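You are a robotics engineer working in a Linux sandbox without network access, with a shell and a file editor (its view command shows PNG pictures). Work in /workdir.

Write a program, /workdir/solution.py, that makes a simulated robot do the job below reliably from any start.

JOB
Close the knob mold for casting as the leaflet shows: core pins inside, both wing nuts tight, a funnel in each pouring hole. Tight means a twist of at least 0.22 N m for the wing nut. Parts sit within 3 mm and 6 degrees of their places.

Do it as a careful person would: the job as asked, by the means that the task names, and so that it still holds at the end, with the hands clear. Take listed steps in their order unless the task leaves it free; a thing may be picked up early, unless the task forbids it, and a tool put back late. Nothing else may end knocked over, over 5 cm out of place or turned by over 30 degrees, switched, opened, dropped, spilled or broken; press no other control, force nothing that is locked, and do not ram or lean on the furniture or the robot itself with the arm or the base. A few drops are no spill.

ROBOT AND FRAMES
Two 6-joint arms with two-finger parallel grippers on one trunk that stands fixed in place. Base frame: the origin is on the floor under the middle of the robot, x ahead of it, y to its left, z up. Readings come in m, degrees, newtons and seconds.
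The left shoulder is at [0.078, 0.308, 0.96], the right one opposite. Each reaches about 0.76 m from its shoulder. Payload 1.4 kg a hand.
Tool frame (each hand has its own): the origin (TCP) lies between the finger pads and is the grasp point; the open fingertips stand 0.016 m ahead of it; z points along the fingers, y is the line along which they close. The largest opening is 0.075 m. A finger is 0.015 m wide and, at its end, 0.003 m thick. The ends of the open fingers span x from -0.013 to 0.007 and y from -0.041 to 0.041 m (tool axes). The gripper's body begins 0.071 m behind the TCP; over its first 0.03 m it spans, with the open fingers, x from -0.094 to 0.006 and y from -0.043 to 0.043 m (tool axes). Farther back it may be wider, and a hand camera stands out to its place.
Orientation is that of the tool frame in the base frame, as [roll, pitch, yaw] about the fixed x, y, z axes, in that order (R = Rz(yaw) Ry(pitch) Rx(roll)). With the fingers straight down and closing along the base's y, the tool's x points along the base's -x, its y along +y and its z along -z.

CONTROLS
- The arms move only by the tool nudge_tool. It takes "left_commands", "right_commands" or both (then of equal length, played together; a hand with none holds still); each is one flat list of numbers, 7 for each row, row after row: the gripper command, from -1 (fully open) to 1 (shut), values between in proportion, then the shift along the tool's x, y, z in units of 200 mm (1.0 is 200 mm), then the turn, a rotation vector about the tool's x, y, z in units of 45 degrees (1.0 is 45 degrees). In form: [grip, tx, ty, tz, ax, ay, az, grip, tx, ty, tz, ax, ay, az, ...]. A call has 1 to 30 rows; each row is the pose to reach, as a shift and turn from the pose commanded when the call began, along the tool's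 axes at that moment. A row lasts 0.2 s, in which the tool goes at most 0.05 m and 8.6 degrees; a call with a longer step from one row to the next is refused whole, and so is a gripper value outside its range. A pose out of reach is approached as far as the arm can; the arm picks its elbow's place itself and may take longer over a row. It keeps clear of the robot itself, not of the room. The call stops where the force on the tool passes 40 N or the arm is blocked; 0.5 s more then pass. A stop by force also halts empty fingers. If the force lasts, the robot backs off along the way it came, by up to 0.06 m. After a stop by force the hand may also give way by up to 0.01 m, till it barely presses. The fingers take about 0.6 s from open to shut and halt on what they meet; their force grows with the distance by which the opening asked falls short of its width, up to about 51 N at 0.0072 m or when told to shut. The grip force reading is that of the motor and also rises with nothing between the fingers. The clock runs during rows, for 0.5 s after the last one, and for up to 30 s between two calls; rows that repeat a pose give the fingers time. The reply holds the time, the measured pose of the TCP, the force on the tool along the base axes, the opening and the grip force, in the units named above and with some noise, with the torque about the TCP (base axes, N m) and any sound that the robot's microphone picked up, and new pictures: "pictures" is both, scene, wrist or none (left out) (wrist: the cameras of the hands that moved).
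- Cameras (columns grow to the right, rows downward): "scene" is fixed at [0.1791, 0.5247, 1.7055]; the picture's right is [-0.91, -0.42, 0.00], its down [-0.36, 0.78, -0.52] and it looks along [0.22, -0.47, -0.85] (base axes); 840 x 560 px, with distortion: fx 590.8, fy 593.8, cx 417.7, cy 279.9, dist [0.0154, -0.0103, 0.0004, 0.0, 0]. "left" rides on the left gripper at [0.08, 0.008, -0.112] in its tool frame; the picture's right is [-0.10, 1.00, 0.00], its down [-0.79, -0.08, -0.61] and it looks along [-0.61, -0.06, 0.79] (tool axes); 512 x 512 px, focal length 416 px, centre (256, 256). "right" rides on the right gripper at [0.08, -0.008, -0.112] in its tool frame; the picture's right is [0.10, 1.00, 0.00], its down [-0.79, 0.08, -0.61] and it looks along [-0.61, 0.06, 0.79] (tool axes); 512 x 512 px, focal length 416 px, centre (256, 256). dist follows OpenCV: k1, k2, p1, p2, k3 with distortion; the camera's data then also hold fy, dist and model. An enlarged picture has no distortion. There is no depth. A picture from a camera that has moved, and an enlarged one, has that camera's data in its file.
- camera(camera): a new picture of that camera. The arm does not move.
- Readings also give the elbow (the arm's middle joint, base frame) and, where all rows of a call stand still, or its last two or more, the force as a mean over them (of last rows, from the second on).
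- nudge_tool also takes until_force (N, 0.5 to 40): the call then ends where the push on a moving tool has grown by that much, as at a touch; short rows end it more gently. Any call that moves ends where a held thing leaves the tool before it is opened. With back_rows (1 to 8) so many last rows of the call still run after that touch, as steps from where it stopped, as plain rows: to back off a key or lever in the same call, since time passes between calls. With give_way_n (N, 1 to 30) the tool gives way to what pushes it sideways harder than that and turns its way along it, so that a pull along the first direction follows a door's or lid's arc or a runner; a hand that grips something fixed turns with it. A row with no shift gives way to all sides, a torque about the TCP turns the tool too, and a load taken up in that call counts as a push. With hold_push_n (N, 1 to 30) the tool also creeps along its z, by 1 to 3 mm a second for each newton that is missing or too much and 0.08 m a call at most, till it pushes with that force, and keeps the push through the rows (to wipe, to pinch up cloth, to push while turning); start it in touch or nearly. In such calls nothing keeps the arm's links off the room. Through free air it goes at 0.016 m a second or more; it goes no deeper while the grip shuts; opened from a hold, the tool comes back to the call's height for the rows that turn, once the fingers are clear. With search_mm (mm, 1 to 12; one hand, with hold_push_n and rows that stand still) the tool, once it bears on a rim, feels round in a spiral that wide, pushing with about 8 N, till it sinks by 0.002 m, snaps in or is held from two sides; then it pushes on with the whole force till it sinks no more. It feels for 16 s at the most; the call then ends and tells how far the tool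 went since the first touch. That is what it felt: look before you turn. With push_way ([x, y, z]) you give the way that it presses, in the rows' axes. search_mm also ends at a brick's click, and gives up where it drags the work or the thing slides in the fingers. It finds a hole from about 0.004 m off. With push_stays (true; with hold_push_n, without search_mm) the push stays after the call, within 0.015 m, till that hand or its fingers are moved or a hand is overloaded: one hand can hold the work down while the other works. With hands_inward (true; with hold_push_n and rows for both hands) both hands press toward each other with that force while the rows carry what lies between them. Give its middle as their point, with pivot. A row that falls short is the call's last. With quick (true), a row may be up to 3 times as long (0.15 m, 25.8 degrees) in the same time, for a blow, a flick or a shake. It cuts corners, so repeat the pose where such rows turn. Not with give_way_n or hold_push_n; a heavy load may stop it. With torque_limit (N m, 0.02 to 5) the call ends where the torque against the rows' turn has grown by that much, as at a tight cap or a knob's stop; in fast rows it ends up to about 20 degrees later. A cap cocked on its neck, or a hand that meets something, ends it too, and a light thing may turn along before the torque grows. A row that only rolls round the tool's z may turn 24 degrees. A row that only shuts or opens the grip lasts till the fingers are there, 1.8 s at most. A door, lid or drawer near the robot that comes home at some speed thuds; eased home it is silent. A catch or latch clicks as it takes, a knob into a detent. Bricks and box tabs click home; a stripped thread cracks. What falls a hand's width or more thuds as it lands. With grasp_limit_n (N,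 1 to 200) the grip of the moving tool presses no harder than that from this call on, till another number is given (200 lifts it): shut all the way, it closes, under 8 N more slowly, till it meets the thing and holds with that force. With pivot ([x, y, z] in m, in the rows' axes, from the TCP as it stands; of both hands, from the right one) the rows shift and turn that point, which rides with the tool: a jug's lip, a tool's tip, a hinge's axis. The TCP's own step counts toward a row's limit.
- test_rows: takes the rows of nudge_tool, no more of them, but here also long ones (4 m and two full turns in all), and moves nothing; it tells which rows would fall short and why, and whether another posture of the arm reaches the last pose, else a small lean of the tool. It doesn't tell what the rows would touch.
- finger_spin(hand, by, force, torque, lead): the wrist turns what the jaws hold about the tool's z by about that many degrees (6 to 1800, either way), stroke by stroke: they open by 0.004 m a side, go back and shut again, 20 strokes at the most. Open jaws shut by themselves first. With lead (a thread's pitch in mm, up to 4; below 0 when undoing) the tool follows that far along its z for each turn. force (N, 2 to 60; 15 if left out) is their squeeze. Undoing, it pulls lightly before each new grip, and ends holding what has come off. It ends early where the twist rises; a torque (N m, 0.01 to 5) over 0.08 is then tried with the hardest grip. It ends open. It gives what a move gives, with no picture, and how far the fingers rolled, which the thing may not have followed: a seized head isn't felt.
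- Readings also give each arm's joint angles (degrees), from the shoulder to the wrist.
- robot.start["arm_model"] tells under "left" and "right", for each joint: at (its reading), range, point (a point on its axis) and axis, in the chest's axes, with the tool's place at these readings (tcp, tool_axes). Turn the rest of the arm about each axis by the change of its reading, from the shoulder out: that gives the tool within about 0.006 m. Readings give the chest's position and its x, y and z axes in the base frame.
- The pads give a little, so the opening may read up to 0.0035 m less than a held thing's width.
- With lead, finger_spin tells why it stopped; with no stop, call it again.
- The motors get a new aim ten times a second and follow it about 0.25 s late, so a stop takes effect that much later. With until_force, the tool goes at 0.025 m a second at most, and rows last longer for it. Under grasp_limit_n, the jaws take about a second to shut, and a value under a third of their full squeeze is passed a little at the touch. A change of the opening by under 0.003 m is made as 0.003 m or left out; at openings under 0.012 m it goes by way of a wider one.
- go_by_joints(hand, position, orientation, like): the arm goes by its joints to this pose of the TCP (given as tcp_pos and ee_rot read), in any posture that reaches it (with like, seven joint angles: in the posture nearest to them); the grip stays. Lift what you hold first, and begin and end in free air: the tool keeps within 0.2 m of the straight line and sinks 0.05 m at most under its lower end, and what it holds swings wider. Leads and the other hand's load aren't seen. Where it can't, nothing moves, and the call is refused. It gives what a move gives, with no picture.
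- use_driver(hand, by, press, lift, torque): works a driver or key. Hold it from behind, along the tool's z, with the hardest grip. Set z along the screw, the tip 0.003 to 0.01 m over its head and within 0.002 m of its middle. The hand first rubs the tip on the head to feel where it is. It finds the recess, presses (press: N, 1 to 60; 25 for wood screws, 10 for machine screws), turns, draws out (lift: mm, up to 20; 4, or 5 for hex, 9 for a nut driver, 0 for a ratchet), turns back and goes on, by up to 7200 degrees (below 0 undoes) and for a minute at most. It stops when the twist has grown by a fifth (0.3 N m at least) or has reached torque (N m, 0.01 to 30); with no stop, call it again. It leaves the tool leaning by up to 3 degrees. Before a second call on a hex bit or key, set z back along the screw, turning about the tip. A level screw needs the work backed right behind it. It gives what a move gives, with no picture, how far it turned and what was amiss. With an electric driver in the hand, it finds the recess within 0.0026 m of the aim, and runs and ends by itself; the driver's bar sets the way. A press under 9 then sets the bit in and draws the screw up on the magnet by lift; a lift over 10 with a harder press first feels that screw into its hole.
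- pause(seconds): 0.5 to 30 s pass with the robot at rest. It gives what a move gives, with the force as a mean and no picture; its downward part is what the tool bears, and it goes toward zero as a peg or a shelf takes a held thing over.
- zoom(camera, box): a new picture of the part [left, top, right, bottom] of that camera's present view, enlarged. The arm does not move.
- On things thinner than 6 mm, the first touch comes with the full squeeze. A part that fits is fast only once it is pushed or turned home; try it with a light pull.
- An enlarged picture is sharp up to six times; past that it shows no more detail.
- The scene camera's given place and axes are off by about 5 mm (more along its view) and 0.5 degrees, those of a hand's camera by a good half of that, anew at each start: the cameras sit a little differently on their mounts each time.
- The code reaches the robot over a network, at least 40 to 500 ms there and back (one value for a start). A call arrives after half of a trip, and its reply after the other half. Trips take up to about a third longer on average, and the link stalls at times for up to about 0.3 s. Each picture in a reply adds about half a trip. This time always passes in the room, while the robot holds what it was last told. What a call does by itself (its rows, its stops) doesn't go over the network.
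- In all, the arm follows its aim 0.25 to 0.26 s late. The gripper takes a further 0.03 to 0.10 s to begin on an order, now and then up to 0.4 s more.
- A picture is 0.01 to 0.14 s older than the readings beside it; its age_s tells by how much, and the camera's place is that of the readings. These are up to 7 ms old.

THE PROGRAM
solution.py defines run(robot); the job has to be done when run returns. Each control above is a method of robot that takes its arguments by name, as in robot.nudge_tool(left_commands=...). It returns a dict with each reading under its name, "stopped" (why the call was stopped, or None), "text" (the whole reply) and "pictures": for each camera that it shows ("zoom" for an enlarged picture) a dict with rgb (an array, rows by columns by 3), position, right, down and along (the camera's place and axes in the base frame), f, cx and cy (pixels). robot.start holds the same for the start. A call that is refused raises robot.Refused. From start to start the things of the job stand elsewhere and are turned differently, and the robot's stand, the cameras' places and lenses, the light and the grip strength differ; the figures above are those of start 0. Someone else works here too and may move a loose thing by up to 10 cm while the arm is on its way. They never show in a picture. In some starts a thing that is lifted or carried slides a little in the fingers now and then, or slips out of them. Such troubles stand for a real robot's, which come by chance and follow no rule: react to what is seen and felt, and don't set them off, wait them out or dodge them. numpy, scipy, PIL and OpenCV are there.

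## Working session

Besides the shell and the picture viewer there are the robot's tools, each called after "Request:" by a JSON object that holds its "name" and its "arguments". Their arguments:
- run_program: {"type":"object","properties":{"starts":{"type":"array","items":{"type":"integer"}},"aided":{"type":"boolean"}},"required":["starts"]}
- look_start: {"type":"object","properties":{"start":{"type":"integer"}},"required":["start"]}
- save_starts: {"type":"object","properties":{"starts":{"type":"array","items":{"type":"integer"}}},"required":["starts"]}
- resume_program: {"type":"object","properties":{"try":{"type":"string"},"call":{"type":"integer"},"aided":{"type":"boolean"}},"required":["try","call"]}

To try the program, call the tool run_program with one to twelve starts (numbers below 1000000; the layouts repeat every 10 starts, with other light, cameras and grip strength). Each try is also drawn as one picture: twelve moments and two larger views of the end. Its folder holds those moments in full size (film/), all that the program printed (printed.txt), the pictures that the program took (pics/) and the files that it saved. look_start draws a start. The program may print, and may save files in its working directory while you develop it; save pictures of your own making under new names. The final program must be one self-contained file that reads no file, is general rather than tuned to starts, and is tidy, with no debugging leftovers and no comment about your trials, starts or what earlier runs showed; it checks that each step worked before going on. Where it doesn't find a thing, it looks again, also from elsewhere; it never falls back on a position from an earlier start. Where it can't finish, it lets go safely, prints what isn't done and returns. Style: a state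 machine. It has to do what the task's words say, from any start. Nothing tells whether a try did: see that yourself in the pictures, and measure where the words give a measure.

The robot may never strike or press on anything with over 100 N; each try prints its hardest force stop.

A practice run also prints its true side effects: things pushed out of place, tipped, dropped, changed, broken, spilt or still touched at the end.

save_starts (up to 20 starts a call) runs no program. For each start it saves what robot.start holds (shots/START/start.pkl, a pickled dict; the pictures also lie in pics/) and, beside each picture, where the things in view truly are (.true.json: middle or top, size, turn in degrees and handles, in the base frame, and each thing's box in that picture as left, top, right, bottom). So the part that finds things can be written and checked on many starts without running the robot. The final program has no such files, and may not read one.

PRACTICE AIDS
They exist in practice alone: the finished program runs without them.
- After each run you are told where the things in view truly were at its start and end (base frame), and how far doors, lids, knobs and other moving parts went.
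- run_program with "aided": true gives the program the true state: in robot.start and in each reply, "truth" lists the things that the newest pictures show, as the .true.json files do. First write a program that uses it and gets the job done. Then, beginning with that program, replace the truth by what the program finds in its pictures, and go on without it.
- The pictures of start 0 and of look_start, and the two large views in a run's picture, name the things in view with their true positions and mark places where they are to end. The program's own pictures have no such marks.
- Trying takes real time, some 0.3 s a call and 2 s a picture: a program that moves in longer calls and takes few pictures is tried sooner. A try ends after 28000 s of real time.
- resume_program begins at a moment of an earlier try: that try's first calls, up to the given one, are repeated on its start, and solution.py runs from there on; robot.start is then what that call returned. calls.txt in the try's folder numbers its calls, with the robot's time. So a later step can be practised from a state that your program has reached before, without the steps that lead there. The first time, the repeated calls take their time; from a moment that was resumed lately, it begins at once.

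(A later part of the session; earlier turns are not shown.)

```bash
cd /workdir && cat src/g_arm.py src/h_room.py src/i_plan.py
```

```text
# ---------------------------------------------------------------- one arm

class Setback(Exception):
    """A step did not work out."""


class Arm:
    """An arm and its camera. Poses are true ones; joint angles are as the motors read them."""

    MOUNTS = {'left': ((-28.45, -31.38, 91.8), (80.3, 7.9, -111.6)),
              'right': ((-30.56, -27.78, 81.12), (80.3, -7.9, -111.0))}
    SWING = np.array([1.3, 2.0, 1.8, 1.8, 1.8, 1.8]) * DEG       # enough to take up a joint's friction and play
    STIFFNESS = np.array([80, 80, 80, 10, 10, 10])               # N m to the radian

    def __init__(self, robot, hand):
        self.robot, self.hand = robot, hand
        self.chain = Chain(robot.start, hand)
        self.reply = robot.start
        self.errors = np.zeros(12)      # joint offsets, shift of the foot, turn of the tool
        self.mount = frame(rot(np.array(self.MOUNTS[hand][0]) * DEG), np.array(self.MOUNTS[hand][1]) * MM)
        self.aim = self.read()          # the joints as last commanded
        self.friction = np.array([0.25, 0.7, 0.55, 0.42, 0.42, 0.42]) * DEG     # how far a motor trails its aim
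        self.droop, self.droop_gain = np.zeros(6), np.full(6, 0.5)              # and how far it is off besides
        self.grip = -1.0
        self.load = None                # the thing in the fingers, and its pose in the tool's frame

    # -- readings

    def value(self, name):
        return np.array(self.reply[f'{self.hand}_{name}'], float)

    def read(self):
        R = Rotation.from_euler('xyz', self.value('ee_rot'), degrees=True).as_matrix()
        return self.chain.solve(frame(R, self.value('tcp_pos')))

    def opening(self):
        return float(self.value('opening'))

    def pose(self, q=None):
        q, e = self.read() if q is None else q, self.errors
        return shift(*e[6:9]) @ self.chain.pose(q + e[:6]) @ frame(rot(e[9:]))

    def joints(self, T):
        e = self.errors
        return self.chain.solve(shift(*-e[6:9]) @ T @ frame(rot(-e[9:]))) - e[:6]

    def room(self, T, opening=0.05):
        """How far (radians) the arm is from a joint's limit, or from meeting the robot, at each pose."""
        q = self.joints(T)
        limits = np.minimum(self.chain.room(q), self.chain.room(q + self.errors[:6]))
        return np.minimum(limits, np.minimum(self.chain.clearance(q, T) - 0.085, self.chain.headroom(q, opening)) / 0.15)

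    # -- pictures

    def picture(self, points=None, least=96):
        """A picture from the hand, enlarged to the given points; the hand itself is noted as being in the way."""
        T = self.pose()
        camera = T @ self.mount
        box = None
        if points is not None:
            whole = View(self.robot.start['pictures'][self.hand], camera)
            pixels = np.clip(whole.project(points), 0, 511)
            side = float(np.clip(np.ptp(pixels, axis=0).max(), least, 512))
            corner = np.clip((pixels.min(0) + pixels.max(0) - side) / 2, 0, 512 - side)
            box = [int(v) for v in (*corner, *(corner + side))] if side < 440 else None
        if box:
            view = View(self.robot.zoom(camera=self.hand, box=box)['pictures']['zoom'], camera)
        else:
            view = View(self.robot.camera(camera=self.hand)['pictures'][self.hand], camera)
        view.screens.append((self, gripper_solids(self.opening()), T, 1.0 * MM))
        return view

    # -- motion

    def follow(self, motor, aim):
        """Where the motors come to stand for an aim."""
        return np.clip(motor, aim - self.droop - self.friction, aim - self.droop + self.friction)

    def send(self, steps, **options):
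        """One call, with a row for each step (a pose in the frame of the tool as last commanded)."""
        rows = [(self.grip, *(step[:3, 3] / 0.2), *(rotvec(step[:3, :3]) / (45 * DEG))) for step in steps]
        self.reply = self.robot.nudge_tool(**{f'{self.hand}_commands': np.ravel(rows).tolist()}, **options)
        if self.load and 'left the tool' in (self.reply['stopped'] or ''):
            self.lost_track()
            raise Setback(f'the {self.load[0].kind.name} slipped out of the fingers')
        return self.reply['stopped']

    def play(self, aims, free=True, **options):
        """Run through aims for the joints, one to a row. Returns why the run was stopped, if it was."""
        rows, last = [], self.aim
        pace = 3 if options.get('quick') else 1
        for q in aims:
            way = gap(self.chain.pose(q), self.chain.pose(last)) / pace
            count = int(max(1, np.ceil(norm(way[:3]) / 0.045), np.ceil(norm(way[3:]) / (8 * DEG))))
            rows += [last + (q - last) * (i + 1) / count for i in range(count)]
            last = q
        motor, side = self.read(), np.zeros(6)
        for first in range(0, len(rows), 30):
            back = inv(self.chain.pose(self.aim))
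            stopped = self.send([back @ self.chain.pose(q) for q in rows[first:first + 30]], **options)
            if stopped or 'out of reach' in self.reply['text']:
                self.lost_track()
                return stopped or 'out of reach'
            for self.aim in rows[first:first + 30]:
                before, motor = motor, self.follow(motor, self.aim)
                side = np.where(motor != before, np.sign(motor - before), side)
        if free:
            miss = np.abs(side) * (motor - self.read())
            self.droop += self.droop_gain * miss
            self.friction = np.clip(self.friction + 0.12 * side * miss * (self.droop_gain < 0.3), 0.1 * DEG, 1.5 * DEG)
            self.droop_gain = np.where(side != 0, np.maximum(0.55 * self.droop_gain, 0.2), self.droop_gain)
        return None

    def lost_track(self):
        self.aim = self.read()
        self.droop_gain = np.full(6, 0.9)

    def lead(self, path):
        """The aims that take the joints along a path, in spite of their friction."""
        motor, aim, aims = self.read(), self.aim, []
        for q in path:
            aim = np.where(np.abs(q - motor) > 0.04 * DEG, q + self.droop + np.sign(q - motor) * self.friction, aim)
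            motor = self.follow(motor, aim)
            aims.append(aim)
        return aims

    def sides(self, T):
        """The way that each joint turns on the way down to a pose; idle ones turn so as to undo each other."""
        q = self.joints(T)
        down, jacobian = q - self.joints(raised(T, 0.02)), self.chain.jacobian(q)
        sides = np.where(down < 0, -1.0, 1.0)
        sides[[0, 4, 5]] = 1, -np.sign(jacobian[:3, 0] @ jacobian[:3, 4]), 1
        return sides

    def stroke(self, T, sides, height=20 * MM, **options):
        """Swing up and come down to a pose, with each joint coming from its side: this repeats closely."""
        q, over = self.joints(T), self.joints(raised(T, height))
        path = [over - sides * self.SWING] * 2 + [over - sides * self.SWING / 2, over, (over + q) / 2, q]
        rise = self.lead([over, over]) if self.pose()[2, 3] < T[2, 3] + height / 2 else []
        return self.play(rise + [p + self.droop + sides * self.friction for p in path], **options)

    def bear(self, T, force):
        """Go to a pose and push down there with a force."""
        q = self.joints(T)
        return self.play([self.lead([q])[0] - force * self.chain.jacobian(q)[2] / self.STIFFNESS], free=False)

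    def line(self, a, b, step=25 * MM):
        """Joint angles along the straight line between two poses, without the first."""
        way = gap(b, a)
        count = int(max(1, np.ceil(norm(way[:3]) / step), np.ceil(norm(way[3:]) / (5 * DEG))))
        return list(self.joints(np.array([moved(a, way * (i + 1) / count) for i in range(count)])))

    def glide(self, T, step=25 * MM, **options):
        return self.play(self.lead(self.line(self.pose(), T, step)), **options)

    def reach(self, T, within=1.0 * MM, tries=3):
        """Glide to a pose in free air, and again while it is missed."""
        for _ in range(tries):
            if self.glide(T, 12 * MM):
                return False
            if norm(gap(self.pose(), T)[:3]) < within:
                return True
        return False

    def set_opening(self, opening, **options):
        self.grip = float(np.clip(1 - 2 * opening / 0.075, -1, 1))
        return self.play([self.aim], free=False, **options)


def calibrate(arms, sightings, landmark):
    """Fit the arms' errors and a level landmark's place to sightings (arm, joints, pose in the camera's frame).

    Returns the landmark's pose and how badly each sighting fits."""
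    doubt = np.r_[np.tile(np.r_[np.full(6, 2 * DEG), 5 * MM, 5 * MM, 12 * MM, np.full(3, 0.7 * DEG)], len(arms)), 1, 1, 1]

    def misses(x):
        for arm, errors in zip(arms, x[:-3].reshape(-1, 12)):
            arm.errors = errors
        place = moved(landmark, np.r_[x[-3:-1], 0, 0, 0, x[-1]])
        return np.array([gap(arm.pose(q) @ arm.mount @ seen, place) for arm, q, seen in sightings]) \
            / np.repeat([1.5 * MM, 0.35 * DEG], 3)

    x = np.r_[np.concatenate([arm.errors for arm in arms]), 0, 0, 0]
    for tolerance in (1e4, 1e4, 4, 4, 4):
        miss = misses(x)
        slope = np.stack([(misses(x + 1e-5 * e) - miss) / 1e-5 for e in np.eye(len(x))], -1)
        weight = (1 + (miss ** 2).mean(1) / tolerance) ** -0.5
        A, b = (slope * weight[:, None, None]).reshape(-1, len(x)), (miss * weight[:, None]).ravel()
        x = x - np.linalg.solve(A.T @ A + np.diag(doubt ** -2.0), A.T @ b + x / doubt ** 2)
    return moved(landmark, np.r_[x[-3:-1], 0, 0, 0, x[-1]]), np.sqrt((misses(x) ** 2).mean(1))


# ---------------------------------------------------------------- what stands on the table

class Thing:
    def __init__(self, kind, pose):
        self.kind, self.pose, self.shape = kind, pose, kind.shape
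        self.seat = None        # its pose on the base, once it is put in

    def middle(self):
        return apply(self.pose, self.kind.middle)

    def corners(self, margin=0.0):
        """The corners of a box around the thing."""
        low, high = self.kind.corners.min(0) - margin, self.kind.corners.max(0) + margin
        return apply(self.pose, list(product(*zip(low, high))))


class Relief:
    """How high things stand over each spot of the table."""

    CELL, ORIGIN, SIZE = 2 * MM, np.array([-0.1, -0.9]), (560, 920)

    def __init__(self, things, board):
        self.board = board
        self.height = np.full(self.SIZE, TABLE_Z, np.float32)
        self.spots = np.stack(np.mgrid[:self.SIZE[0], :self.SIZE[1]], -1) * self.CELL + self.ORIGIN
        ahead, across = np.moveaxis((self.spots - board[:2, 3]) @ board[:2, :2], -1, 0)
        across = np.abs(across)
        self.height[across > np.where(ahead > -0.02, 0.365, 0.42)] = TABLE_Z + 0.08      # whatever stands beside the board
        self.height[across > 0.64] = 2.0                    # the table may end at a wall
        self.height[self.spots[..., 0] < STAND_X] = STAND_Z + 5 * MM
        for thing in things:
            for hull in thing.kind.shape.hulls:
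                self._raise(hull, thing.pose)
        self.grown = [cv2.dilate(self.height, cv2.getStructuringElement(cv2.MORPH_ELLIPSE, (size, size)))
                      for size in (3, 7, 15)]

    def floor(self, height):
        """Take every spot to be filled up to a height."""
        self.grown = [np.maximum(grown, np.float32(height)) for grown in self.grown]

    def _cells(self, points):
        return tuple(np.clip((points[..., k] - float(self.ORIGIN[k])) / self.CELL + 0.5, 0, self.SIZE[k] - 1)
                     .astype(np.int32) for k in range(2))

    def _raise(self, hull, T):
        i, j = self._cells(apply(T, hull.corners))
        window = np.s_[i.min():i.max() + 1, j.min():j.max() + 1]
        normals = hull.planes[:, :3] @ T[:3, :3].T
        up = np.where(np.abs(normals[:, 2]) < 1e-6, 1e-6, normals[:, 2])
        bound = (normals @ T[:3, 3] - hull.planes[:, 3] + 0.3 * MM - self.spots[window] @ normals[:, :2].T) / up
        top, bottom = bound[..., up > 0].min(-1), bound[..., up < 0].max(-1)
        self.height[window] = np.where(top >= bottom, np.maximum(self.height[window], top), self.height[window])

    def at(self, points, level=0):
        return self.grown[level][self._cells(np.asarray(points))]

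    def under(self, view, pixel):
        """The spot that lies just under what a pixel shows."""
        points = view.on_level(pixel, np.arange(0.85, TABLE_Z, -2 * MM)[:, None])
        floor = self.height[self._cells(points)]
        first = np.argmax(points[:, 2] < floor + 10 * MM)
        return np.r_[points[first, :2], floor[first]]

    def lift(self, thing):
        """How far a thing has to be raised to rest on the relief, as far as an error of measurement can explain."""
        points = apply(thing.pose, np.vstack([thing.kind.corners, thing.kind.shape.edges[:, :3]]))
        gaps = points[:, 2] - self.height[self._cells(points)]
        gaps = gaps[gaps > -7 * MM]
        return float(np.clip(-gaps.min(), -6 * MM, 7 * MM)) if len(gaps) else 0.0

    def gaps(self, poses, points, margins=0.0):
        """For each pose, the least height of its points over the relief, grown by 2, 6 and 14 mm."""
        gaps = np.zeros((len(poses), 3))
        points = np.c_[points, np.ones(len(points))].astype(np.float32)
        for first in range(0, len(poses), 200):
            world = points @ np.asarray(poses[first:first + 200], np.float32)[:, :3].transpose(0, 2, 1)
            i, j = self._cells(world)
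            cells, bottom = i * self.SIZE[1] + j, world[..., 2] - np.float32(margins)
            for level, grown in enumerate(self.grown):
                gaps[first:first + 200, level] = (bottom - grown.take(cells)).min(1)
        return gaps

    def crowding(self, poses, opening):
        """A cost for each pose of the hand, infinite where it would touch something."""
        points = gripper_points(opening)
        far = np.linalg.norm(points - (0, 0, 0.015), axis=1) - opening / 2
        margins = 0.04 * np.maximum(far, 0)
        gaps = np.zeros((len(poses), 3))
        for some in (np.s_[::23], np.s_[::1]):
            free = gaps[:, 0] >= 0
            gaps[free] = self.gaps(poses[free], points[some], margins[some])
        return np.where(gaps[:, 0] < 0, np.inf, 3.0 * (gaps[:, 1] < 0) + 0.7 * (gaps[:, 2] < 0))


# ---------------------------------------------------------------- choosing arm, grasp and way

def strain(arm, poses, opening):
    """A cost for working at each pose of the tool, infinite where the arm can't."""
    room = np.minimum(arm.room(poses, opening), arm.room(raised(poses, 25 * MM), opening) + 2 * DEG) / DEG
    lean = np.arccos(np.clip(-poses[..., 2, 2], -1, 1)) / DEG
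    return np.where((room < 3) | (lean > 66), np.inf, np.maximum(14 - room, 0) ** 2 / 40 + (lean / 35) ** 2)


class Station:
    """A place where a part is taken up or let go: for each arm and grasp, the best pose of the tool and its cost."""

    def __init__(self, arms, relief, grasps, poses, costs=0.0, slack=0.0):
        tools = np.asarray(poses)[:, None] @ np.array([grasp.pose for grasp in grasps])
        level = np.abs(tools[..., 2, 1]) < np.sin(30 * DEG)
        for i, grasp in enumerate(grasps):
            if grasp.rough:
                level[:, i] &= np.asarray(poses)[:, 2, :3] @ grasp.up > np.cos(30 * DEG)
        table = np.full((len(arms), *level.shape), np.inf)
        openings = np.array([grasp.opening for grasp in grasps])
        for opening in set(openings):
            asked = level & (openings == opening)
            table[:, asked] = [strain(arm, tools[asked], opening) for arm in arms]
            asked = np.isfinite(table).any(0) & (openings == opening)
            table[:, asked] += relief.crowding(raised(tools[asked], slack), opening)
        table += np.reshape(costs, (-1, 1))
        self.costs, best = table.min(1), table.argmin(1)
        self.tools, self.parts = tools[best, np.arange(len(grasps))], np.asarray(poses)[best]


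class Leg:
    """One carry: the arm, its grasp, and the part's pose at the end, which is either its seat or a stop on the mat."""

    def __init__(self, arm, grasp, end, final, cost):
        self.arm, self.grasp, self.end, self.final, self.cost = arm, grasp, end, final, cost
        self.thing = self.start = None      # the part, and its pose at the outset as this grasp sees it


def free_spots(relief, kind, arms):
    """Places on the mat with room for the part: (pose of the spot, its cost), a few turns at each of a few places."""
    x, y, yaw = (a.ravel() for a in np.meshgrid(np.arange(-0.14, 0.14, 0.015), np.arange(-0.3, 0.31, 0.015),
                                                np.arange(12) * np.pi / 6))
    half = np.ptp(apply(kind.rests[0][0], kind.corners), axis=0)[:2] / 2
    footprint = np.array([(u, v, 0) for u in np.linspace(-1, 1, 13) * half[0] for v in np.linspace(-1, 1, 5) * half[1]])
    spots = np.tile(np.eye(4), (len(x), 1, 1))
    spots[:, :3, :3], spots[:, 0, 3], spots[:, 1, 3] = Rotation.from_euler('z', yaw).as_matrix(), x, y
    on_mat = (np.abs(footprint @ spots[:, :2, :3].transpose(0, 2, 1) + spots[:, None, :2, 3]) < (0.15, 0.32)).all((1, 2))
    spots, yaw = relief.board @ spots[on_mat], yaw[on_mat]
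    gaps = relief.gaps(spots, footprint)
    clutter = cv2.GaussianBlur(np.clip(relief.height - MAT_Z, 0, 0.05), (0, 0), 18)[relief._cells(spots[:, :3, 3])]
    chosen = []
    for arm in arms:
        reach = np.linalg.norm(spots[:, :2, 3] - arm.chain.foot[:2], axis=1)
        cost = np.where(gaps[:, 1] < -MM, np.inf, 300 * clutter + (gaps[:, 2] < -MM) + ((reach - 0.39) / 0.08) ** 2)
        for angle in set(yaw):
            left = np.where(yaw == angle, cost, np.inf)
            for _ in range(3):
                best = left.argmin()
                if np.isfinite(left[best]):
                    chosen.append((spots[best], min(0.3 * left[best], 3.0)))
                left[np.linalg.norm(spots[:, :2, 3] - spots[best, :2, 3], axis=1) < 0.09] = np.inf
    return chosen


def plan_carry(arms, relief, kind, grasps, outset, goal):
    """The first leg of the cheapest way to a station, by way of the mat where need be.

    outset is the cost of beginning with each arm and grasp."""
    extra = np.array([grasp.cost for grasp in grasps])
    ending = goal.costs + np.where([grasp.final for grasp in grasps], 0, np.inf)
    options = [(ending, goal, True)]
    if (outset + extra + ending).min() > 9:
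        stops = []
        for spot, spot_cost in free_spots(relief, kind, arms):
            for rest, puts in kind.rests:
                take = Station(arms, relief, grasps, kind.equals(spot @ rest))
                poses = [T for put in puts for T in kind.equals(spot @ put)]
                put = take if len(puts) == 1 else Station(arms, relief, grasps, poses, [2 * tilt(T) for T in poses])
                stops.append((take, put, spot_cost + 6))
        onward = ending
        for _ in range(3):
            options[1:] = [(put.costs + cost + (take.costs + extra + onward).min(), put, False)
                           for take, put, cost in stops]
            onward = np.min([costs for costs, _, _ in options], axis=0)
    costs, station, final = min(options, key=lambda option: (outset + extra + option[0]).min())
    total = outset + extra + costs
    best = np.unravel_index(total.argmin(), total.shape)
    if not np.isfinite(total[best]):
        return None
    return Leg(arms[best[0]], grasps[best[1]], station.parts[best], final, float(total[best]))
```

```bash
cd /workdir && cat src/k_cell.py src/l_find.py
```

```text
# ---------------------------------------------------------------- the two arms at the table

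def note(*words):
    pass


def trace(tag, view, items):
    pass


class Cell:
    """Both arms and all that is known to stand on the table; moves the arms clear of it."""

    def __init__(self, robot):
        self.robot = robot
        self.arms = [Arm(robot, hand) for hand in ('left', 'right')]
        self.base, self.board, self.leaflet = (Thing(kind, shift(0.38, 0.1, MAT_Z)) for kind in (BASE, BOARD, LEAFLET))
        self.things = [self.base, self.board, self.leaflet]
        self.place_board(self.board.pose)
        self.sightings = []
        self.working = set(self.arms)

    def relief(self, *without):
        held = [arm.load[0] for arm in self.arms if arm.load]
        return Relief([t for t in self.things if t not in without and t not in held], self.board.pose)

    def missing(self):
        """The kinds of which a part is still to be found."""
        return [kind for kind in PARTS if sum(thing.kind is kind for thing in self.things) < len(kind.seats)]

    def screen(self, view, *without):
        """Note in a view which things may hide others."""
        view.screens = [screen for screen in view.screens if not isinstance(screen[0], Thing)] \
            + [(t, t.shape, t.pose, 0.7 * MM) for t in self.things if t not in (self.board, self.leaflet, *without)]
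        return view

    # -- moving

    def route(self, arm, T, relief):
        """Joint angles that lead to a pose: up, across and down, no higher than need be."""
        points = gripper_points(round(arm.opening(), 3))[::2]
        if arm.load:
            thing, hold = arm.load
            points = np.vstack([points, apply(hold, thing.kind.corners), apply(hold, thing.kind.shape.edges[::3, :3])])
        start = arm.pose()
        low, high = arm.chain.range.T + ((4 * DEG,), (-4 * DEG,))
        best = None
        for lift in np.arange(0, 0.3, 0.025):
            level = min(start[2, 3], T[2, 3]) + lift
            a, b = (raised(P, max(0.0, level - P[2, 3])) for P in (start, T))
            up, down = np.clip(arm.line(start, a), low, high), np.clip(arm.line(T, b), low, high)
            count = int(np.abs(down[-1] - up[-1]).max() / (3 * DEG)) + 2
            bulge = np.sin(np.linspace(0, np.pi, count))[:, None].clip(0) ** 0.6 * (0, 1, -1.3, 0.3, 0, 0)
            for stretch in np.arange(0, 41, 10) * DEG:
                across = np.clip(np.linspace(up[-1], down[-1], count) + stretch * bulge, low, high)
                poses = arm.pose(across)
                clear = arm.chain.clearance(across, poses)
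                if clear.min() >= min(0.1, clear[0], clear[-1]):
                    break
            least = relief.gaps(poses, points)[:, 2].min()
            if best is None or least > best[0]:
                best = least, [*up[:-1], *across[::2], *down[::-1], arm.joints(T)]
            if least > 15 * MM:
                break
        return best[1]

    def move(self, arm, T, relief):
        if self.missing():
            relief.floor(MAT_Z + 0.05)
        for _ in range(3):
            stopped = arm.play(arm.lead(self.route(arm, T, relief)))
            if not stopped or norm(gap(arm.pose(), T)[:3]) < 8 * MM:
                return
            arm.glide(raised(arm.pose(), 0.03))
            if stopped != 'out of reach':
                break
        raise Setback('the arm was stopped on its way')

    def travel(self, arm, T, relief=None):
        """Take an arm to a pose, with the other one out of the way."""
        for other in self.working - {arm}:
            self.park(other)
        self.working.add(arm)
        self.move(arm, T, relief or self.relief())

    def park(self, arm):
        foot = arm.chain.foot
        y = np.clip(self.board.pose[1, 3] + 0.45 * np.sign(foot[1]), foot[1] - 0.15, foot[1] + 0.15)
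        out = unit((0.19, y - foot[1], 0))
        T = shift(*(foot[:2] + 0.23 * out[:2]), 0.97) @ tool_turn(heading(out) / DEG)
        self.move(arm, T, self.relief())
        self.working.discard(arm)

    # -- looking

    def outlooks(self, arm, target, distances, relief, pixel=(0, -0.2)):
        """Poses of the tool from which its camera has a point in view."""
        way = arm.mount[:3, :3] @ unit((*pixel, 1))
        poses = np.array([shift(*target) @ tool_turn(yaw, pitch, roll) @ shift(*-(arm.mount[:3, 3] + distance * way))
                          for yaw in range(-180, 180, 20) for pitch in range(-30, 31, 15) for roll in (-25, 0, 25)
                          for distance in distances])
        poses = poses[arm.room(poses) > 8 * DEG]
        points = gripper_points(0.075)[::2]
        return poses[relief.gaps(poses, points)[:, 2] > 30 * MM]

    def sight_base(self, view, starts, radius):
        """The base's pose as one picture has it, or None."""
        fits = []
        for _ in range(2):
            fits += [fit_pose([view], BASE.shape, T, spread(15, 4), 6 * MM)
                     for _, T in search_pose(view, BASE.shape, starts, radius, level=False, keep=4)]
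            fit = max(fits, key=lambda f: f.support * min(f.count, 350), default=None)
            note('sight', fit and (round(fit.support, 2), fit.count))
            if fit is None or fit.support > 0.85:
                break
            starts, radius = [fit.pose @ turn(EZ, angle * DEG) for angle in range(-6, 7, 2)], 0.02
        return fit.pose if fit and fit.support > 0.72 and fit.count > 200 else None

    def place_board(self, T):
        """Note where the board lies; till it is measured, the leaflet is taken to lean right behind it."""
        self.board.pose = frame(rot(EZ * wrap(heading(T[:3, 0]), np.pi)), (*T[:2, 3], MAT_Z))
        self.leaflet.pose = self.board.pose @ shift(0.18, 0, TABLE_Z - MAT_Z)

    def find_base(self, x, y):
        """Look for the base around a spot of the table."""
        relief = self.relief()
        relief.floor(0.88)
        arm = self.overlook(np.array([x, y, MAT_Z]), relief, 0.37)
        if arm is None:
            return False
        view = arm.picture()
        starts = [shift(x + dx, y + dy, MAT_Z) @ turn(EZ, yaw * DEG)
                  for dx, dy in product(np.arange(-0.14, 0.15, 0.07), repeat=2) for yaw in range(0, 180, 8)]
        T = self.sight_base(view, starts, 0.045)
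        if T is None:
            return False
        self.sightings = [(arm, arm.read(), inv(view.pose) @ T)]
        self.base.pose, _ = calibrate(self.arms, self.sightings, frame(levelled(T)[:3, :3], (*T[:2, 3], MAT_Z)))
        self.place_board(self.base.pose @ turn(EZ, np.pi / 2))
        return True

    def learn(self, arm):
        """Learn where an arm and its camera truly are from pictures of the base."""
        relief = self.relief()
        relief.floor(0.86)
        poses = self.outlooks(arm, self.base.middle(), (0.26, 0.34), relief)
        joints = arm.joints(poses)
        apart = np.full(len(poses), np.inf)
        views, mount, good = [], arm.mount, 0
        choice = np.abs(joints - np.median(joints, 0)).sum(1).argmin()
        while good < 7 and len(views) < good + 4:
            apart = np.minimum(apart, np.linalg.norm((joints - joints[choice]) * (2, 2, 1.5, 1, 1, 0.6), axis=1))
            self.travel(arm, poses[choice], relief)
            views.append(arm.picture())
            turns = [self.base.pose @ turn(EZ, angle * DEG) for angle in range(-8, 9, 2)]
            T = self.sight_base(views[-1], turns, 0.05 if good < 2 else 0.025)
            if T is not None:
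                self.sightings.append((arm, arm.read(), inv(views[-1].pose) @ T))
                self.base.pose, misses = calibrate(self.arms, self.sightings, self.base.pose)
                good = sum(miss < 2 and by is arm for miss, (by, _, _) in zip(misses, self.sightings))
            choice = apart.argmax()
        for view in views:
            view.pose, view.screens = mount, []
        fit = max((fit_pose(views, finger_lines(arm.opening()), shift(*start), spread(3, 0.3), 5 * MM, None, np.eye(4))
                   for start in 4 * MM * np.vstack([np.eye(3), -np.eye(3)])), key=lambda f: f.support)
        arm.mount = shift(*-fit.pose[:3, 3]) @ mount
        self.base.pose, misses = calibrate(self.arms, self.sightings, self.base.pose)
        note(arm.hand, 'mount', fit.support, gap(fit.pose, np.eye(4)), (arm.errors[:6] / DEG).round(1).tolist(), arm.errors[6:], misses.round(1).tolist())
        return good >= 4

    def overlook(self, target, relief, distance=0.3, avoid=()):
        """Bring a camera over a point, as steeply as may be but not from the directions to avoid; returns its arm."""
        options = []
        for arm in self.arms:
            poses = self.outlooks(arm, target, (distance,), relief)
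            rays = unit((poses @ arm.mount)[:, :3, 3] - target)
            cost = np.arccos(rays[:, 2]) + 0.3 * np.arccos(-poses[:, 2, 2]) + 0.15 * (arm not in self.working) \
                + 0.05 * np.abs(arm.joints(poses) - arm.read()).sum(1) + 2 * np.maximum(20 * DEG - arm.room(poses), 0)
            for eye in avoid:
                cost += 2 * np.maximum(35 * DEG - np.arccos(np.clip(rays @ unit(eye - target), -1, 1)), 0)
            if len(poses):
                options.append((cost.min(), arm, poses[cost.argmin()]))
        if not options:
            return None
        _, arm, T = min(options, key=lambda option: option[0])
        self.travel(arm, T, relief)
        return arm

    def seated(self, *kinds):
        return [thing for thing in self.things if thing.seat is not None and thing.kind in kinds]

    def free_seats(self, kind):
        """The empty places for a kind of part, lined up with the parts that it has to fit."""
        under = {thing.kind: flat(thing.seat) for thing in self.seated(PINK, TEAL, PLATE)}
        first, second, share = {PIN: (PINK, PINK, 0), TEAL: (PINK, PINK, 0), PLATE: (BASE, TEAL, 0.4),
                                FUNNEL: (PLATE, TEAL, 0.3)}.get(kind, (BASE, BASE, 0))
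        a, b = under.get(first, np.eye(4)), under.get(second, np.eye(4))
        return [moved(a, share * gap(b, a)) @ seat for seat in kind.seats
                if all(norm(gap(seat, thing.seat)[:2]) > 0.01 for thing in self.seated(kind))]

    def due(self):
        """The kind of part that the leaflet asks for next."""
        return next((kind for kind in PARTS if self.free_seats(kind)), None)

    def on_mold(self, point, margin=0.0):
        return (np.abs(apply(inv(self.base.pose), point)[:2]) < BASE.corners.max(0)[:2] + margin).all()

    def mold(self):
        """The base and all that keeps still on it, as one shape."""
        shape = Shape().join(BASE.shape, np.eye(4))
        for thing in self.seated(PINK, PIN, TEAL, PLATE, FUNNEL):
            shape.join(thing.kind.shape, thing.seat)
        return shape

    def move_base(self, T):
        self.base.pose = T
        for thing in self.seated(*PARTS):
            thing.pose = T @ thing.seat

    def spot_mold(self, views, radius=0.0, doubt=5.0):
        """Measure where the mold stands."""
        shape, start = self.mold(), self.base.pose
        for view in views:
            self.screen(view, self.base, *self.seated(PINK, PIN, TEAL, PLATE, FUNNEL))
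        prior = spread(doubt * np.array([1, 1, 0.6]), doubt * np.array([0.2, 0.2, 0.6]))
        starts = [start]
        if radius:
            turns = [start @ turn(EZ, angle * DEG) for angle in range(-6, 7, 2)]
            starts = [T for _, T in search_pose(views[0], shape, turns, radius, keep=2)]
        fit = best_of(fit_pose(views, shape, T, prior, min(3, 1 + doubt) * MM) for T in starts)
        (fit.support < 0.75 or fit.count < 150 or norm(gap(fit.pose, start)[:3]) > 2.5 * MM) and note('mold', fit.support, fit.count, gap(fit.pose, start))
        if fit.support > 0.55:
            self.move_base(fit.pose)
        for view in views:
            self.screen(view)
        return fit.support > 0.55

    def find_mold(self):
        """Look for the mold from above, where it stood and round about. Returns the arm that sees it."""
        shape, eyes, before = self.mold(), [], self.base.pose
        for _ in range(4):
            relief = self.relief()
            relief.floor(MAT_Z + 0.11)
            arm = self.overlook(self.base.middle(), relief, 0.3, eyes)
            view = arm.picture()
            eyes.append(view.pose[:3, 3])
            if self.spot_mold([view], 0.02):
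                return arm
            starts = [shift(x, y) @ before @ turn(EZ, yaw * DEG) for x, y in product((-0.07, 0, 0.07), repeat=2)
                      for yaw in range(-48, 49, 6)]
            self.screen(view, self.base, *self.seated(*PARTS))
            fit = best_of(fit_pose([view], shape, T, spread((15, 15, 3), (1, 1, 4)), 6 * MM)
                          for _, T in search_pose(view, shape, starts, 0.045, keep=4))
            if fit.support > 0.55:
                self.move_base(fit.pose)
                return arm
        raise Setback('the mold is not to be found')

    def spot_load(self, arm, view, fresh=False):
        """Measure how the thing in the fingers sits. Its distance is the least sure, so that is kept unless it slid."""
        thing, hold = arm.load
        tool = arm.pose()
        before = thing.pose = tool @ hold
        if thing.kind in (PINK, TEAL):
            thing.shape = thing.kind.shape.squeezed(min(1.0, (arm.opening() + 0.2 * MM) / (56 * MM)))
        prior = spread((3, 1.5, 3), (3, 5, 3), tool[:3, :3])
        fit = fit_pose([view], thing.shape, before, prior, 2 * MM, thing)
        for pitches, rolls in ((range(-8, 9, 4), [0]), (range(-60, 61, 6), range(-18, 19, 6))):
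            if fit.support < 0.75 or fresh and len(rolls) == 1:
                poses = [tool @ turn(EY, a * DEG) @ turn(EX, b * DEG) @ hold for a in pitches for b in rolls]
                found = search_pose(view, thing.shape, poses, 8 * MM, thing, level=False, keep=3)
                fit = best_of([fit, *(fit_pose([view], thing.shape, T, prior, 3 * MM, thing) for _, T in found)])
        step = gap(fit.pose, before)
        slid = np.linalg.norm(view.project(apply(fit.pose, thing.kind.corners))
                              - view.project(apply(before, thing.kind.corners)), axis=1).mean() / view.scale(thing.middle())
        (slid > 0.5 * MM or fit.support < 0.75) and note('load', fit.support, fit.count, slid / MM, np.r_[step[:3] @ tool[:3, :3], step[3:] @ tool[:3, :3]])
        if fit.support < 0.45:
            return False
        if fresh or slid > 0.5 * MM or not thing.kind.small:
            ray = unit(thing.middle() - view.pose[:3, 3])
            deeper = ray * np.dot(apply(fit.pose, thing.kind.middle) - thing.middle(), ray)
            thing.pose = shift(*(-0.5 * deeper * (thing.kind.small and slid < 2.5 * MM))) @ fit.pose
            arm.load = thing, inv(tool) @ thing.pose
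        return True


# ---------------------------------------------------------------- finding the parts

def peaks(merit, least, apart, most):
    """The pixels of the highest peaks of a map."""
    merit, found = merit.copy(), []
    while len(found) < most and merit.max() > least:
        v, u = np.unravel_index(merit.argmax(), merit.shape)
        found.append(np.array([u, v], float))
        cv2.circle(merit, (int(u), int(v)), int(apart), 0, -1)
    return found


def recognise(view, kind, poses, radius, own=None):
    """The best fit of a resting part that has about one of the poses."""
    fits = []
    for _, T in search_pose(view, kind.shape, poses, radius, own, keep=3):
        slant = 2 if not kind.small else 0.7 if kind.round and abs(T[2, 2]) > 0.97 else 8
        fits.append(fit_pose([view], kind.shape, T, spread((20, 20, 2 if kind.small else 4), (slant, slant, 10)), 4 * MM, own))
    return best_of(fits)


def share_seen(view, kind, fit):
    return fit.count and fit.count / len(kind.shape.contour(apply(inv(fit.pose), view.pose[:3, 3]))[0])


def colour_share(view, kind, T, colour):
    """How much of a part's body shows the colour of a kind."""
    points = apply(T, np.vstack([hull.centre + share * (hull.corners - hull.centre) for hull in kind.shape.hulls
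                                 for share in (0.2, 0.4, 0.6)]))
    return colour.tinted(view.sample(view.project(points)[None])).mean()


def likely(view, kind, T):
    """Whether the colours agree: the halves have one outline, and a cavity has the circles of a pin."""
    note('   colour', kind.name, colour_share(view, kind, T, PINK if kind.small else kind))
    return colour_share(view, kind, T, PINK) < 0.6 if kind.small else colour_share(view, kind, T, kind) > 0.3


class Finder(Cell):
    """Searches the board and the table round it."""

    AREA = (0.215, 0.39)

    def survey(self):
        """Look over the board: where it lies, where the leaflet stands and where the large parts are."""
        views, relief = [], self.relief()
        relief.floor(0.84)
        for x, y in ((-1, -3), (1, -3), (1, -1), (-1, -1), (-1, 1), (1, 1), (1, 3), (-1, 3)):
            arm = self.overlook(apply(self.board.pose, (0.09 * x, 0.09 * y, 0)), relief)
            if arm:
                views.append(self.screen(arm.picture()))
        self.study(views)

    def study(self, views):
        fit = fit_pose(views, BOARD.shape, self.board.pose, spread((10, 10, 1), (0.2, 0.2, 2)), 12 * MM)
        if fit.support > 0.4:
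            self.place_board(fit.pose)
        self.find_leaflet(views)
        self.find_blocks(views)

    def find_leaflet(self, views):
        """The leaflet's lower edge is the line at which the table's colour gives way to pale paper."""
        table = self.board.pose @ shift(z=TABLE_Z - MAT_Z)
        grid = np.stack(np.mgrid[0.12:0.32:0.002, -0.4:0.4:0.005, :1], -1)[:, :, 0]
        points, steps = apply(table, grid), []
        for view in views:
            colour = cv2.cvtColor(view.sample(view.project(points)), cv2.COLOR_RGB2HSV)[..., 1]
            seen = view.shows(points.reshape(-1, 3)).reshape(colour.shape) & (grid[..., 0] > 0.168)
            steps.append(np.where(seen & np.roll(seen, 4, 0), np.roll(colour, 4, 0) - colour, 0))
        step = np.sum(steps, 0) / np.maximum(np.count_nonzero(steps, 0), 1)
        x, y, yaw = np.mgrid[0.176:0.27:0.002, -0.15:0.151:0.01, -12:12.1:1].reshape(3, -1, 1)
        along = np.linspace(-0.21, 0.21, 43)
        merit = ndimage.map_coordinates(step, [(x + 0.004 - along * np.sin(yaw * DEG) - 0.12) / 0.002,
                                               (y + along * np.cos(yaw * DEG) + 0.4) / 0.005], order=1).mean(1)
        best = merit.argmax()
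        note('leaflet', merit[best], x[best, 0], y[best, 0], yaw[best, 0])
        if merit[best] > 0.05:
            self.leaflet.pose = table @ shift(x[best, 0], y[best, 0]) @ turn(EZ, yaw[best, 0] * DEG)

    def unexplained(self, view, on_things=False):
        """The pixels that show the table's working area, or what lies on it, and nothing that is known."""
        pixels = np.stack(np.meshgrid(*(np.arange(2, n, 4) for n in view.size)), -1).reshape(-1, 2)
        points = view.on_level(pixels, MAT_Z + 2 * MM)
        kept = view.screens
        view.screens = [screen for screen in kept if not on_things or not isinstance(screen[0], Thing)] \
            + [(t, t.shape, t.pose, 0.0) for t in (self.leaflet, self.board)[:1 if on_things else 2]]
        free = (np.abs(apply(inv(self.board.pose), points)[:, :2]) < self.AREA).all(1) & view.shows(points, border=0)
        view.screens = kept
        free = cv2.erode(np.uint8(free.reshape(view.size[::-1] // 4)), np.ones((5, 5), np.uint8))
        return cv2.resize(free, tuple(view.size), interpolation=cv2.INTER_NEAREST)

    def resting(self, kind, spot):
        """The poses that a part may have near a spot, its own seats among them."""
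        seats = [self.base.pose @ seat for seat in self.free_seats(kind)] if kind is self.due() else []
        return kind.lying(spot) + [T @ twin for T in seats if norm((T[:3, 3] - spot)[:2]) < 0.025
                                   for twin in (PIN.twins[:12] if kind is NUT else [np.eye(4)])]

    def find_blocks(self, views, on_things=False):
        """Find the missing large parts by their colours and outlines."""
        relief = self.relief()
        for kind in (kind for kind in self.missing() if not kind.small):
            leads = []
            for view in views:
                scale = view.scale(view.on_level(view.centre, MAT_Z))
                tinted = np.float32(kind.tinted(view.smooth) * self.unexplained(self.screen(view), on_things))
                merit = cv2.GaussianBlur(tinted, (0, 0), 0.02 * scale)
                leads += [(merit[int(v), int(u)], view, (u, v)) for u, v in peaks(merit, 0.3, 0.06 * scale, 3)]
            best = 0, None
            for _, view, pixel in sorted(leads, key=lambda lead: -lead[0]):
                fit = recognise(view, kind, self.resting(kind, relief.under(view, pixel)), 0.07 if kind is PLATE else 0.04)
                seen = share_seen(view, kind, fit)
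                note('block', kind.name, fit.support, seen)
                if fit.support > kind.proof and seen > 0.45 and fit.support * seen > best[0] and likely(view, kind, fit.pose):
                    best = fit.support * seen, fit.pose
                if best[0] > 0.7:
                    break
            if best[0]:
                self.things.append(Thing(kind, best[1]))

    def hints(self, view, on_things=False):
        """Pixels round which unexplained edges run in many directions, as they do at a small part."""
        size = 0.02 * view.scale(view.on_level(view.centre, MAT_Z))
        maps = np.maximum(view.edge_maps(1) - 0.2, 0) * self.unexplained(view, on_things)
        busy = np.sort([cv2.GaussianBlur(m, (0, 0), size / 3) for m in maps], axis=0)[:5].mean(0) * size
        return [(busy[int(v), int(u)], (u, v)) for u, v in peaks(busy, 0.15, 1.25 * size, 6)]

    def examine(self, arm, spot, merit=0):
        """See in an enlarged picture whether a missing small part lies at a spot."""
        view = self.screen(arm.picture(spot + 0.04 * np.array(list(product((-1, 1), (-1, 1), (0, 1))))))
        fits = {kind: recognise(view, kind, self.resting(kind, spot), 0.03 if kind is FUNNEL else 0.018) for kind in (FUNNEL, NUT, PIN) if kind in self.missing()}
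        note('examine', (spot / MM).round().tolist(), merit, [(k.name[-3:], round(f.support, 2), f.count, round(share_seen(view, k, f), 1), round(tilt(f.pose) / DEG)) for k, f in fits.items()])
        trace('examine', view, [(k.shape, f.pose) for k, f in fits.items() if f.support > 0.5])
        for kind, fit in fits.items():
            found = Thing(kind, fit.pose)
            apart = all(norm(found.middle() - thing.middle()) > 0.018 for thing in self.things if thing.kind.small)
            if fit.support > kind.proof and share_seen(view, kind, fit) > 0.5 and apart and likely(view, kind, fit.pose):
                self.things.append(found)
                return True
        return False

    def search(self, around=None, views=36):
        """Look for the missing parts, nearest a place first, and again from other sides."""
        spots = apply(self.board.pose, list(product(*(np.arange(0.015 - half, half, 0.02) for half in self.AREA), [0.01])))
        spots = spots[spots[:, 0] > STAND_X + 0.03]
        near = np.exp(-0.5 * (np.linalg.norm(spots[:, None] - spots, axis=-1) / 0.06) ** 2)
        weight = np.ones(len(spots)) if around is None else np.exp(-np.linalg.norm((spots - around)[:, :2], axis=1) / 0.08)
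        looks, eyes = np.zeros(len(spots)), []
        for _ in range(views):
            if not self.missing():
                break
            relief = self.relief()
            aim = (near @ (weight * 0.05 ** looks)).argmax()
            target, again = spots[aim], looks[aim]
            looks += 0.3 * near[aim]
            arm = self.overlook(target, relief, avoid=[eye for at, eye in eyes if norm(at - target) < 0.08])
            if arm is None:
                continue
            view = self.screen(arm.picture())
            trace('search', view, [])
            eyes.append((target, view.pose[:3, 3]))
            for on_things in (False, True)[:1 + (around is not None and norm((target - around)[:2]) < 0.1)]:
                self.find_blocks([view], on_things)
                for merit, pixel in self.hints(self.screen(view), on_things):
                    spot = relief.under(view, pixel)
                    at = np.linalg.norm((spots - spot)[:, :2], axis=1).argmin()
                    fresh = looks[at] < again + 1.1 and merit > 0.75 * 0.4 ** int(looks[at])
                    if fresh and any(kind.small for kind in self.missing()) \
                            and self.unexplained(self.screen(view), on_things)[int(pixel[1]), int(pixel[0])]:
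                        if not self.examine(arm, spot, merit) and merit > 1.3 and looks[at] < 1:
                            weight[at] *= 400
            looks += view.shows(spots, border=25)

    def spot(self, arm, thing, radius):
        """Look at a resting thing from where the hand is, and note where it lies."""
        view = self.screen(arm.picture(thing.corners(radius)))
        kind, middle = thing.kind, thing.middle()
        turns = [0] if kind.round and tilt(thing.pose) < 15 * DEG else (0, -5, 5, -10, 10)
        fit = recognise(view, kind, [shift(*middle) @ turn(EZ, angle * DEG) @ shift(*-middle) @ thing.pose for angle in turns], radius, thing)
        if fit.support < 0.8:
            floor = apply(thing.pose, kind.corners)[:, 2].min()
            fit = best_of([fit, recognise(view, kind, kind.lying((*middle[:2], floor)), radius, thing)])
        note('spot', kind.name, fit.support, fit.count, gap(fit.pose, thing.pose))
        trace('spot', view, [(kind.shape, fit.pose)])
        if fit.support > 0.5:
            thing.pose = fit.pose
        return fit.support > 0.5
```

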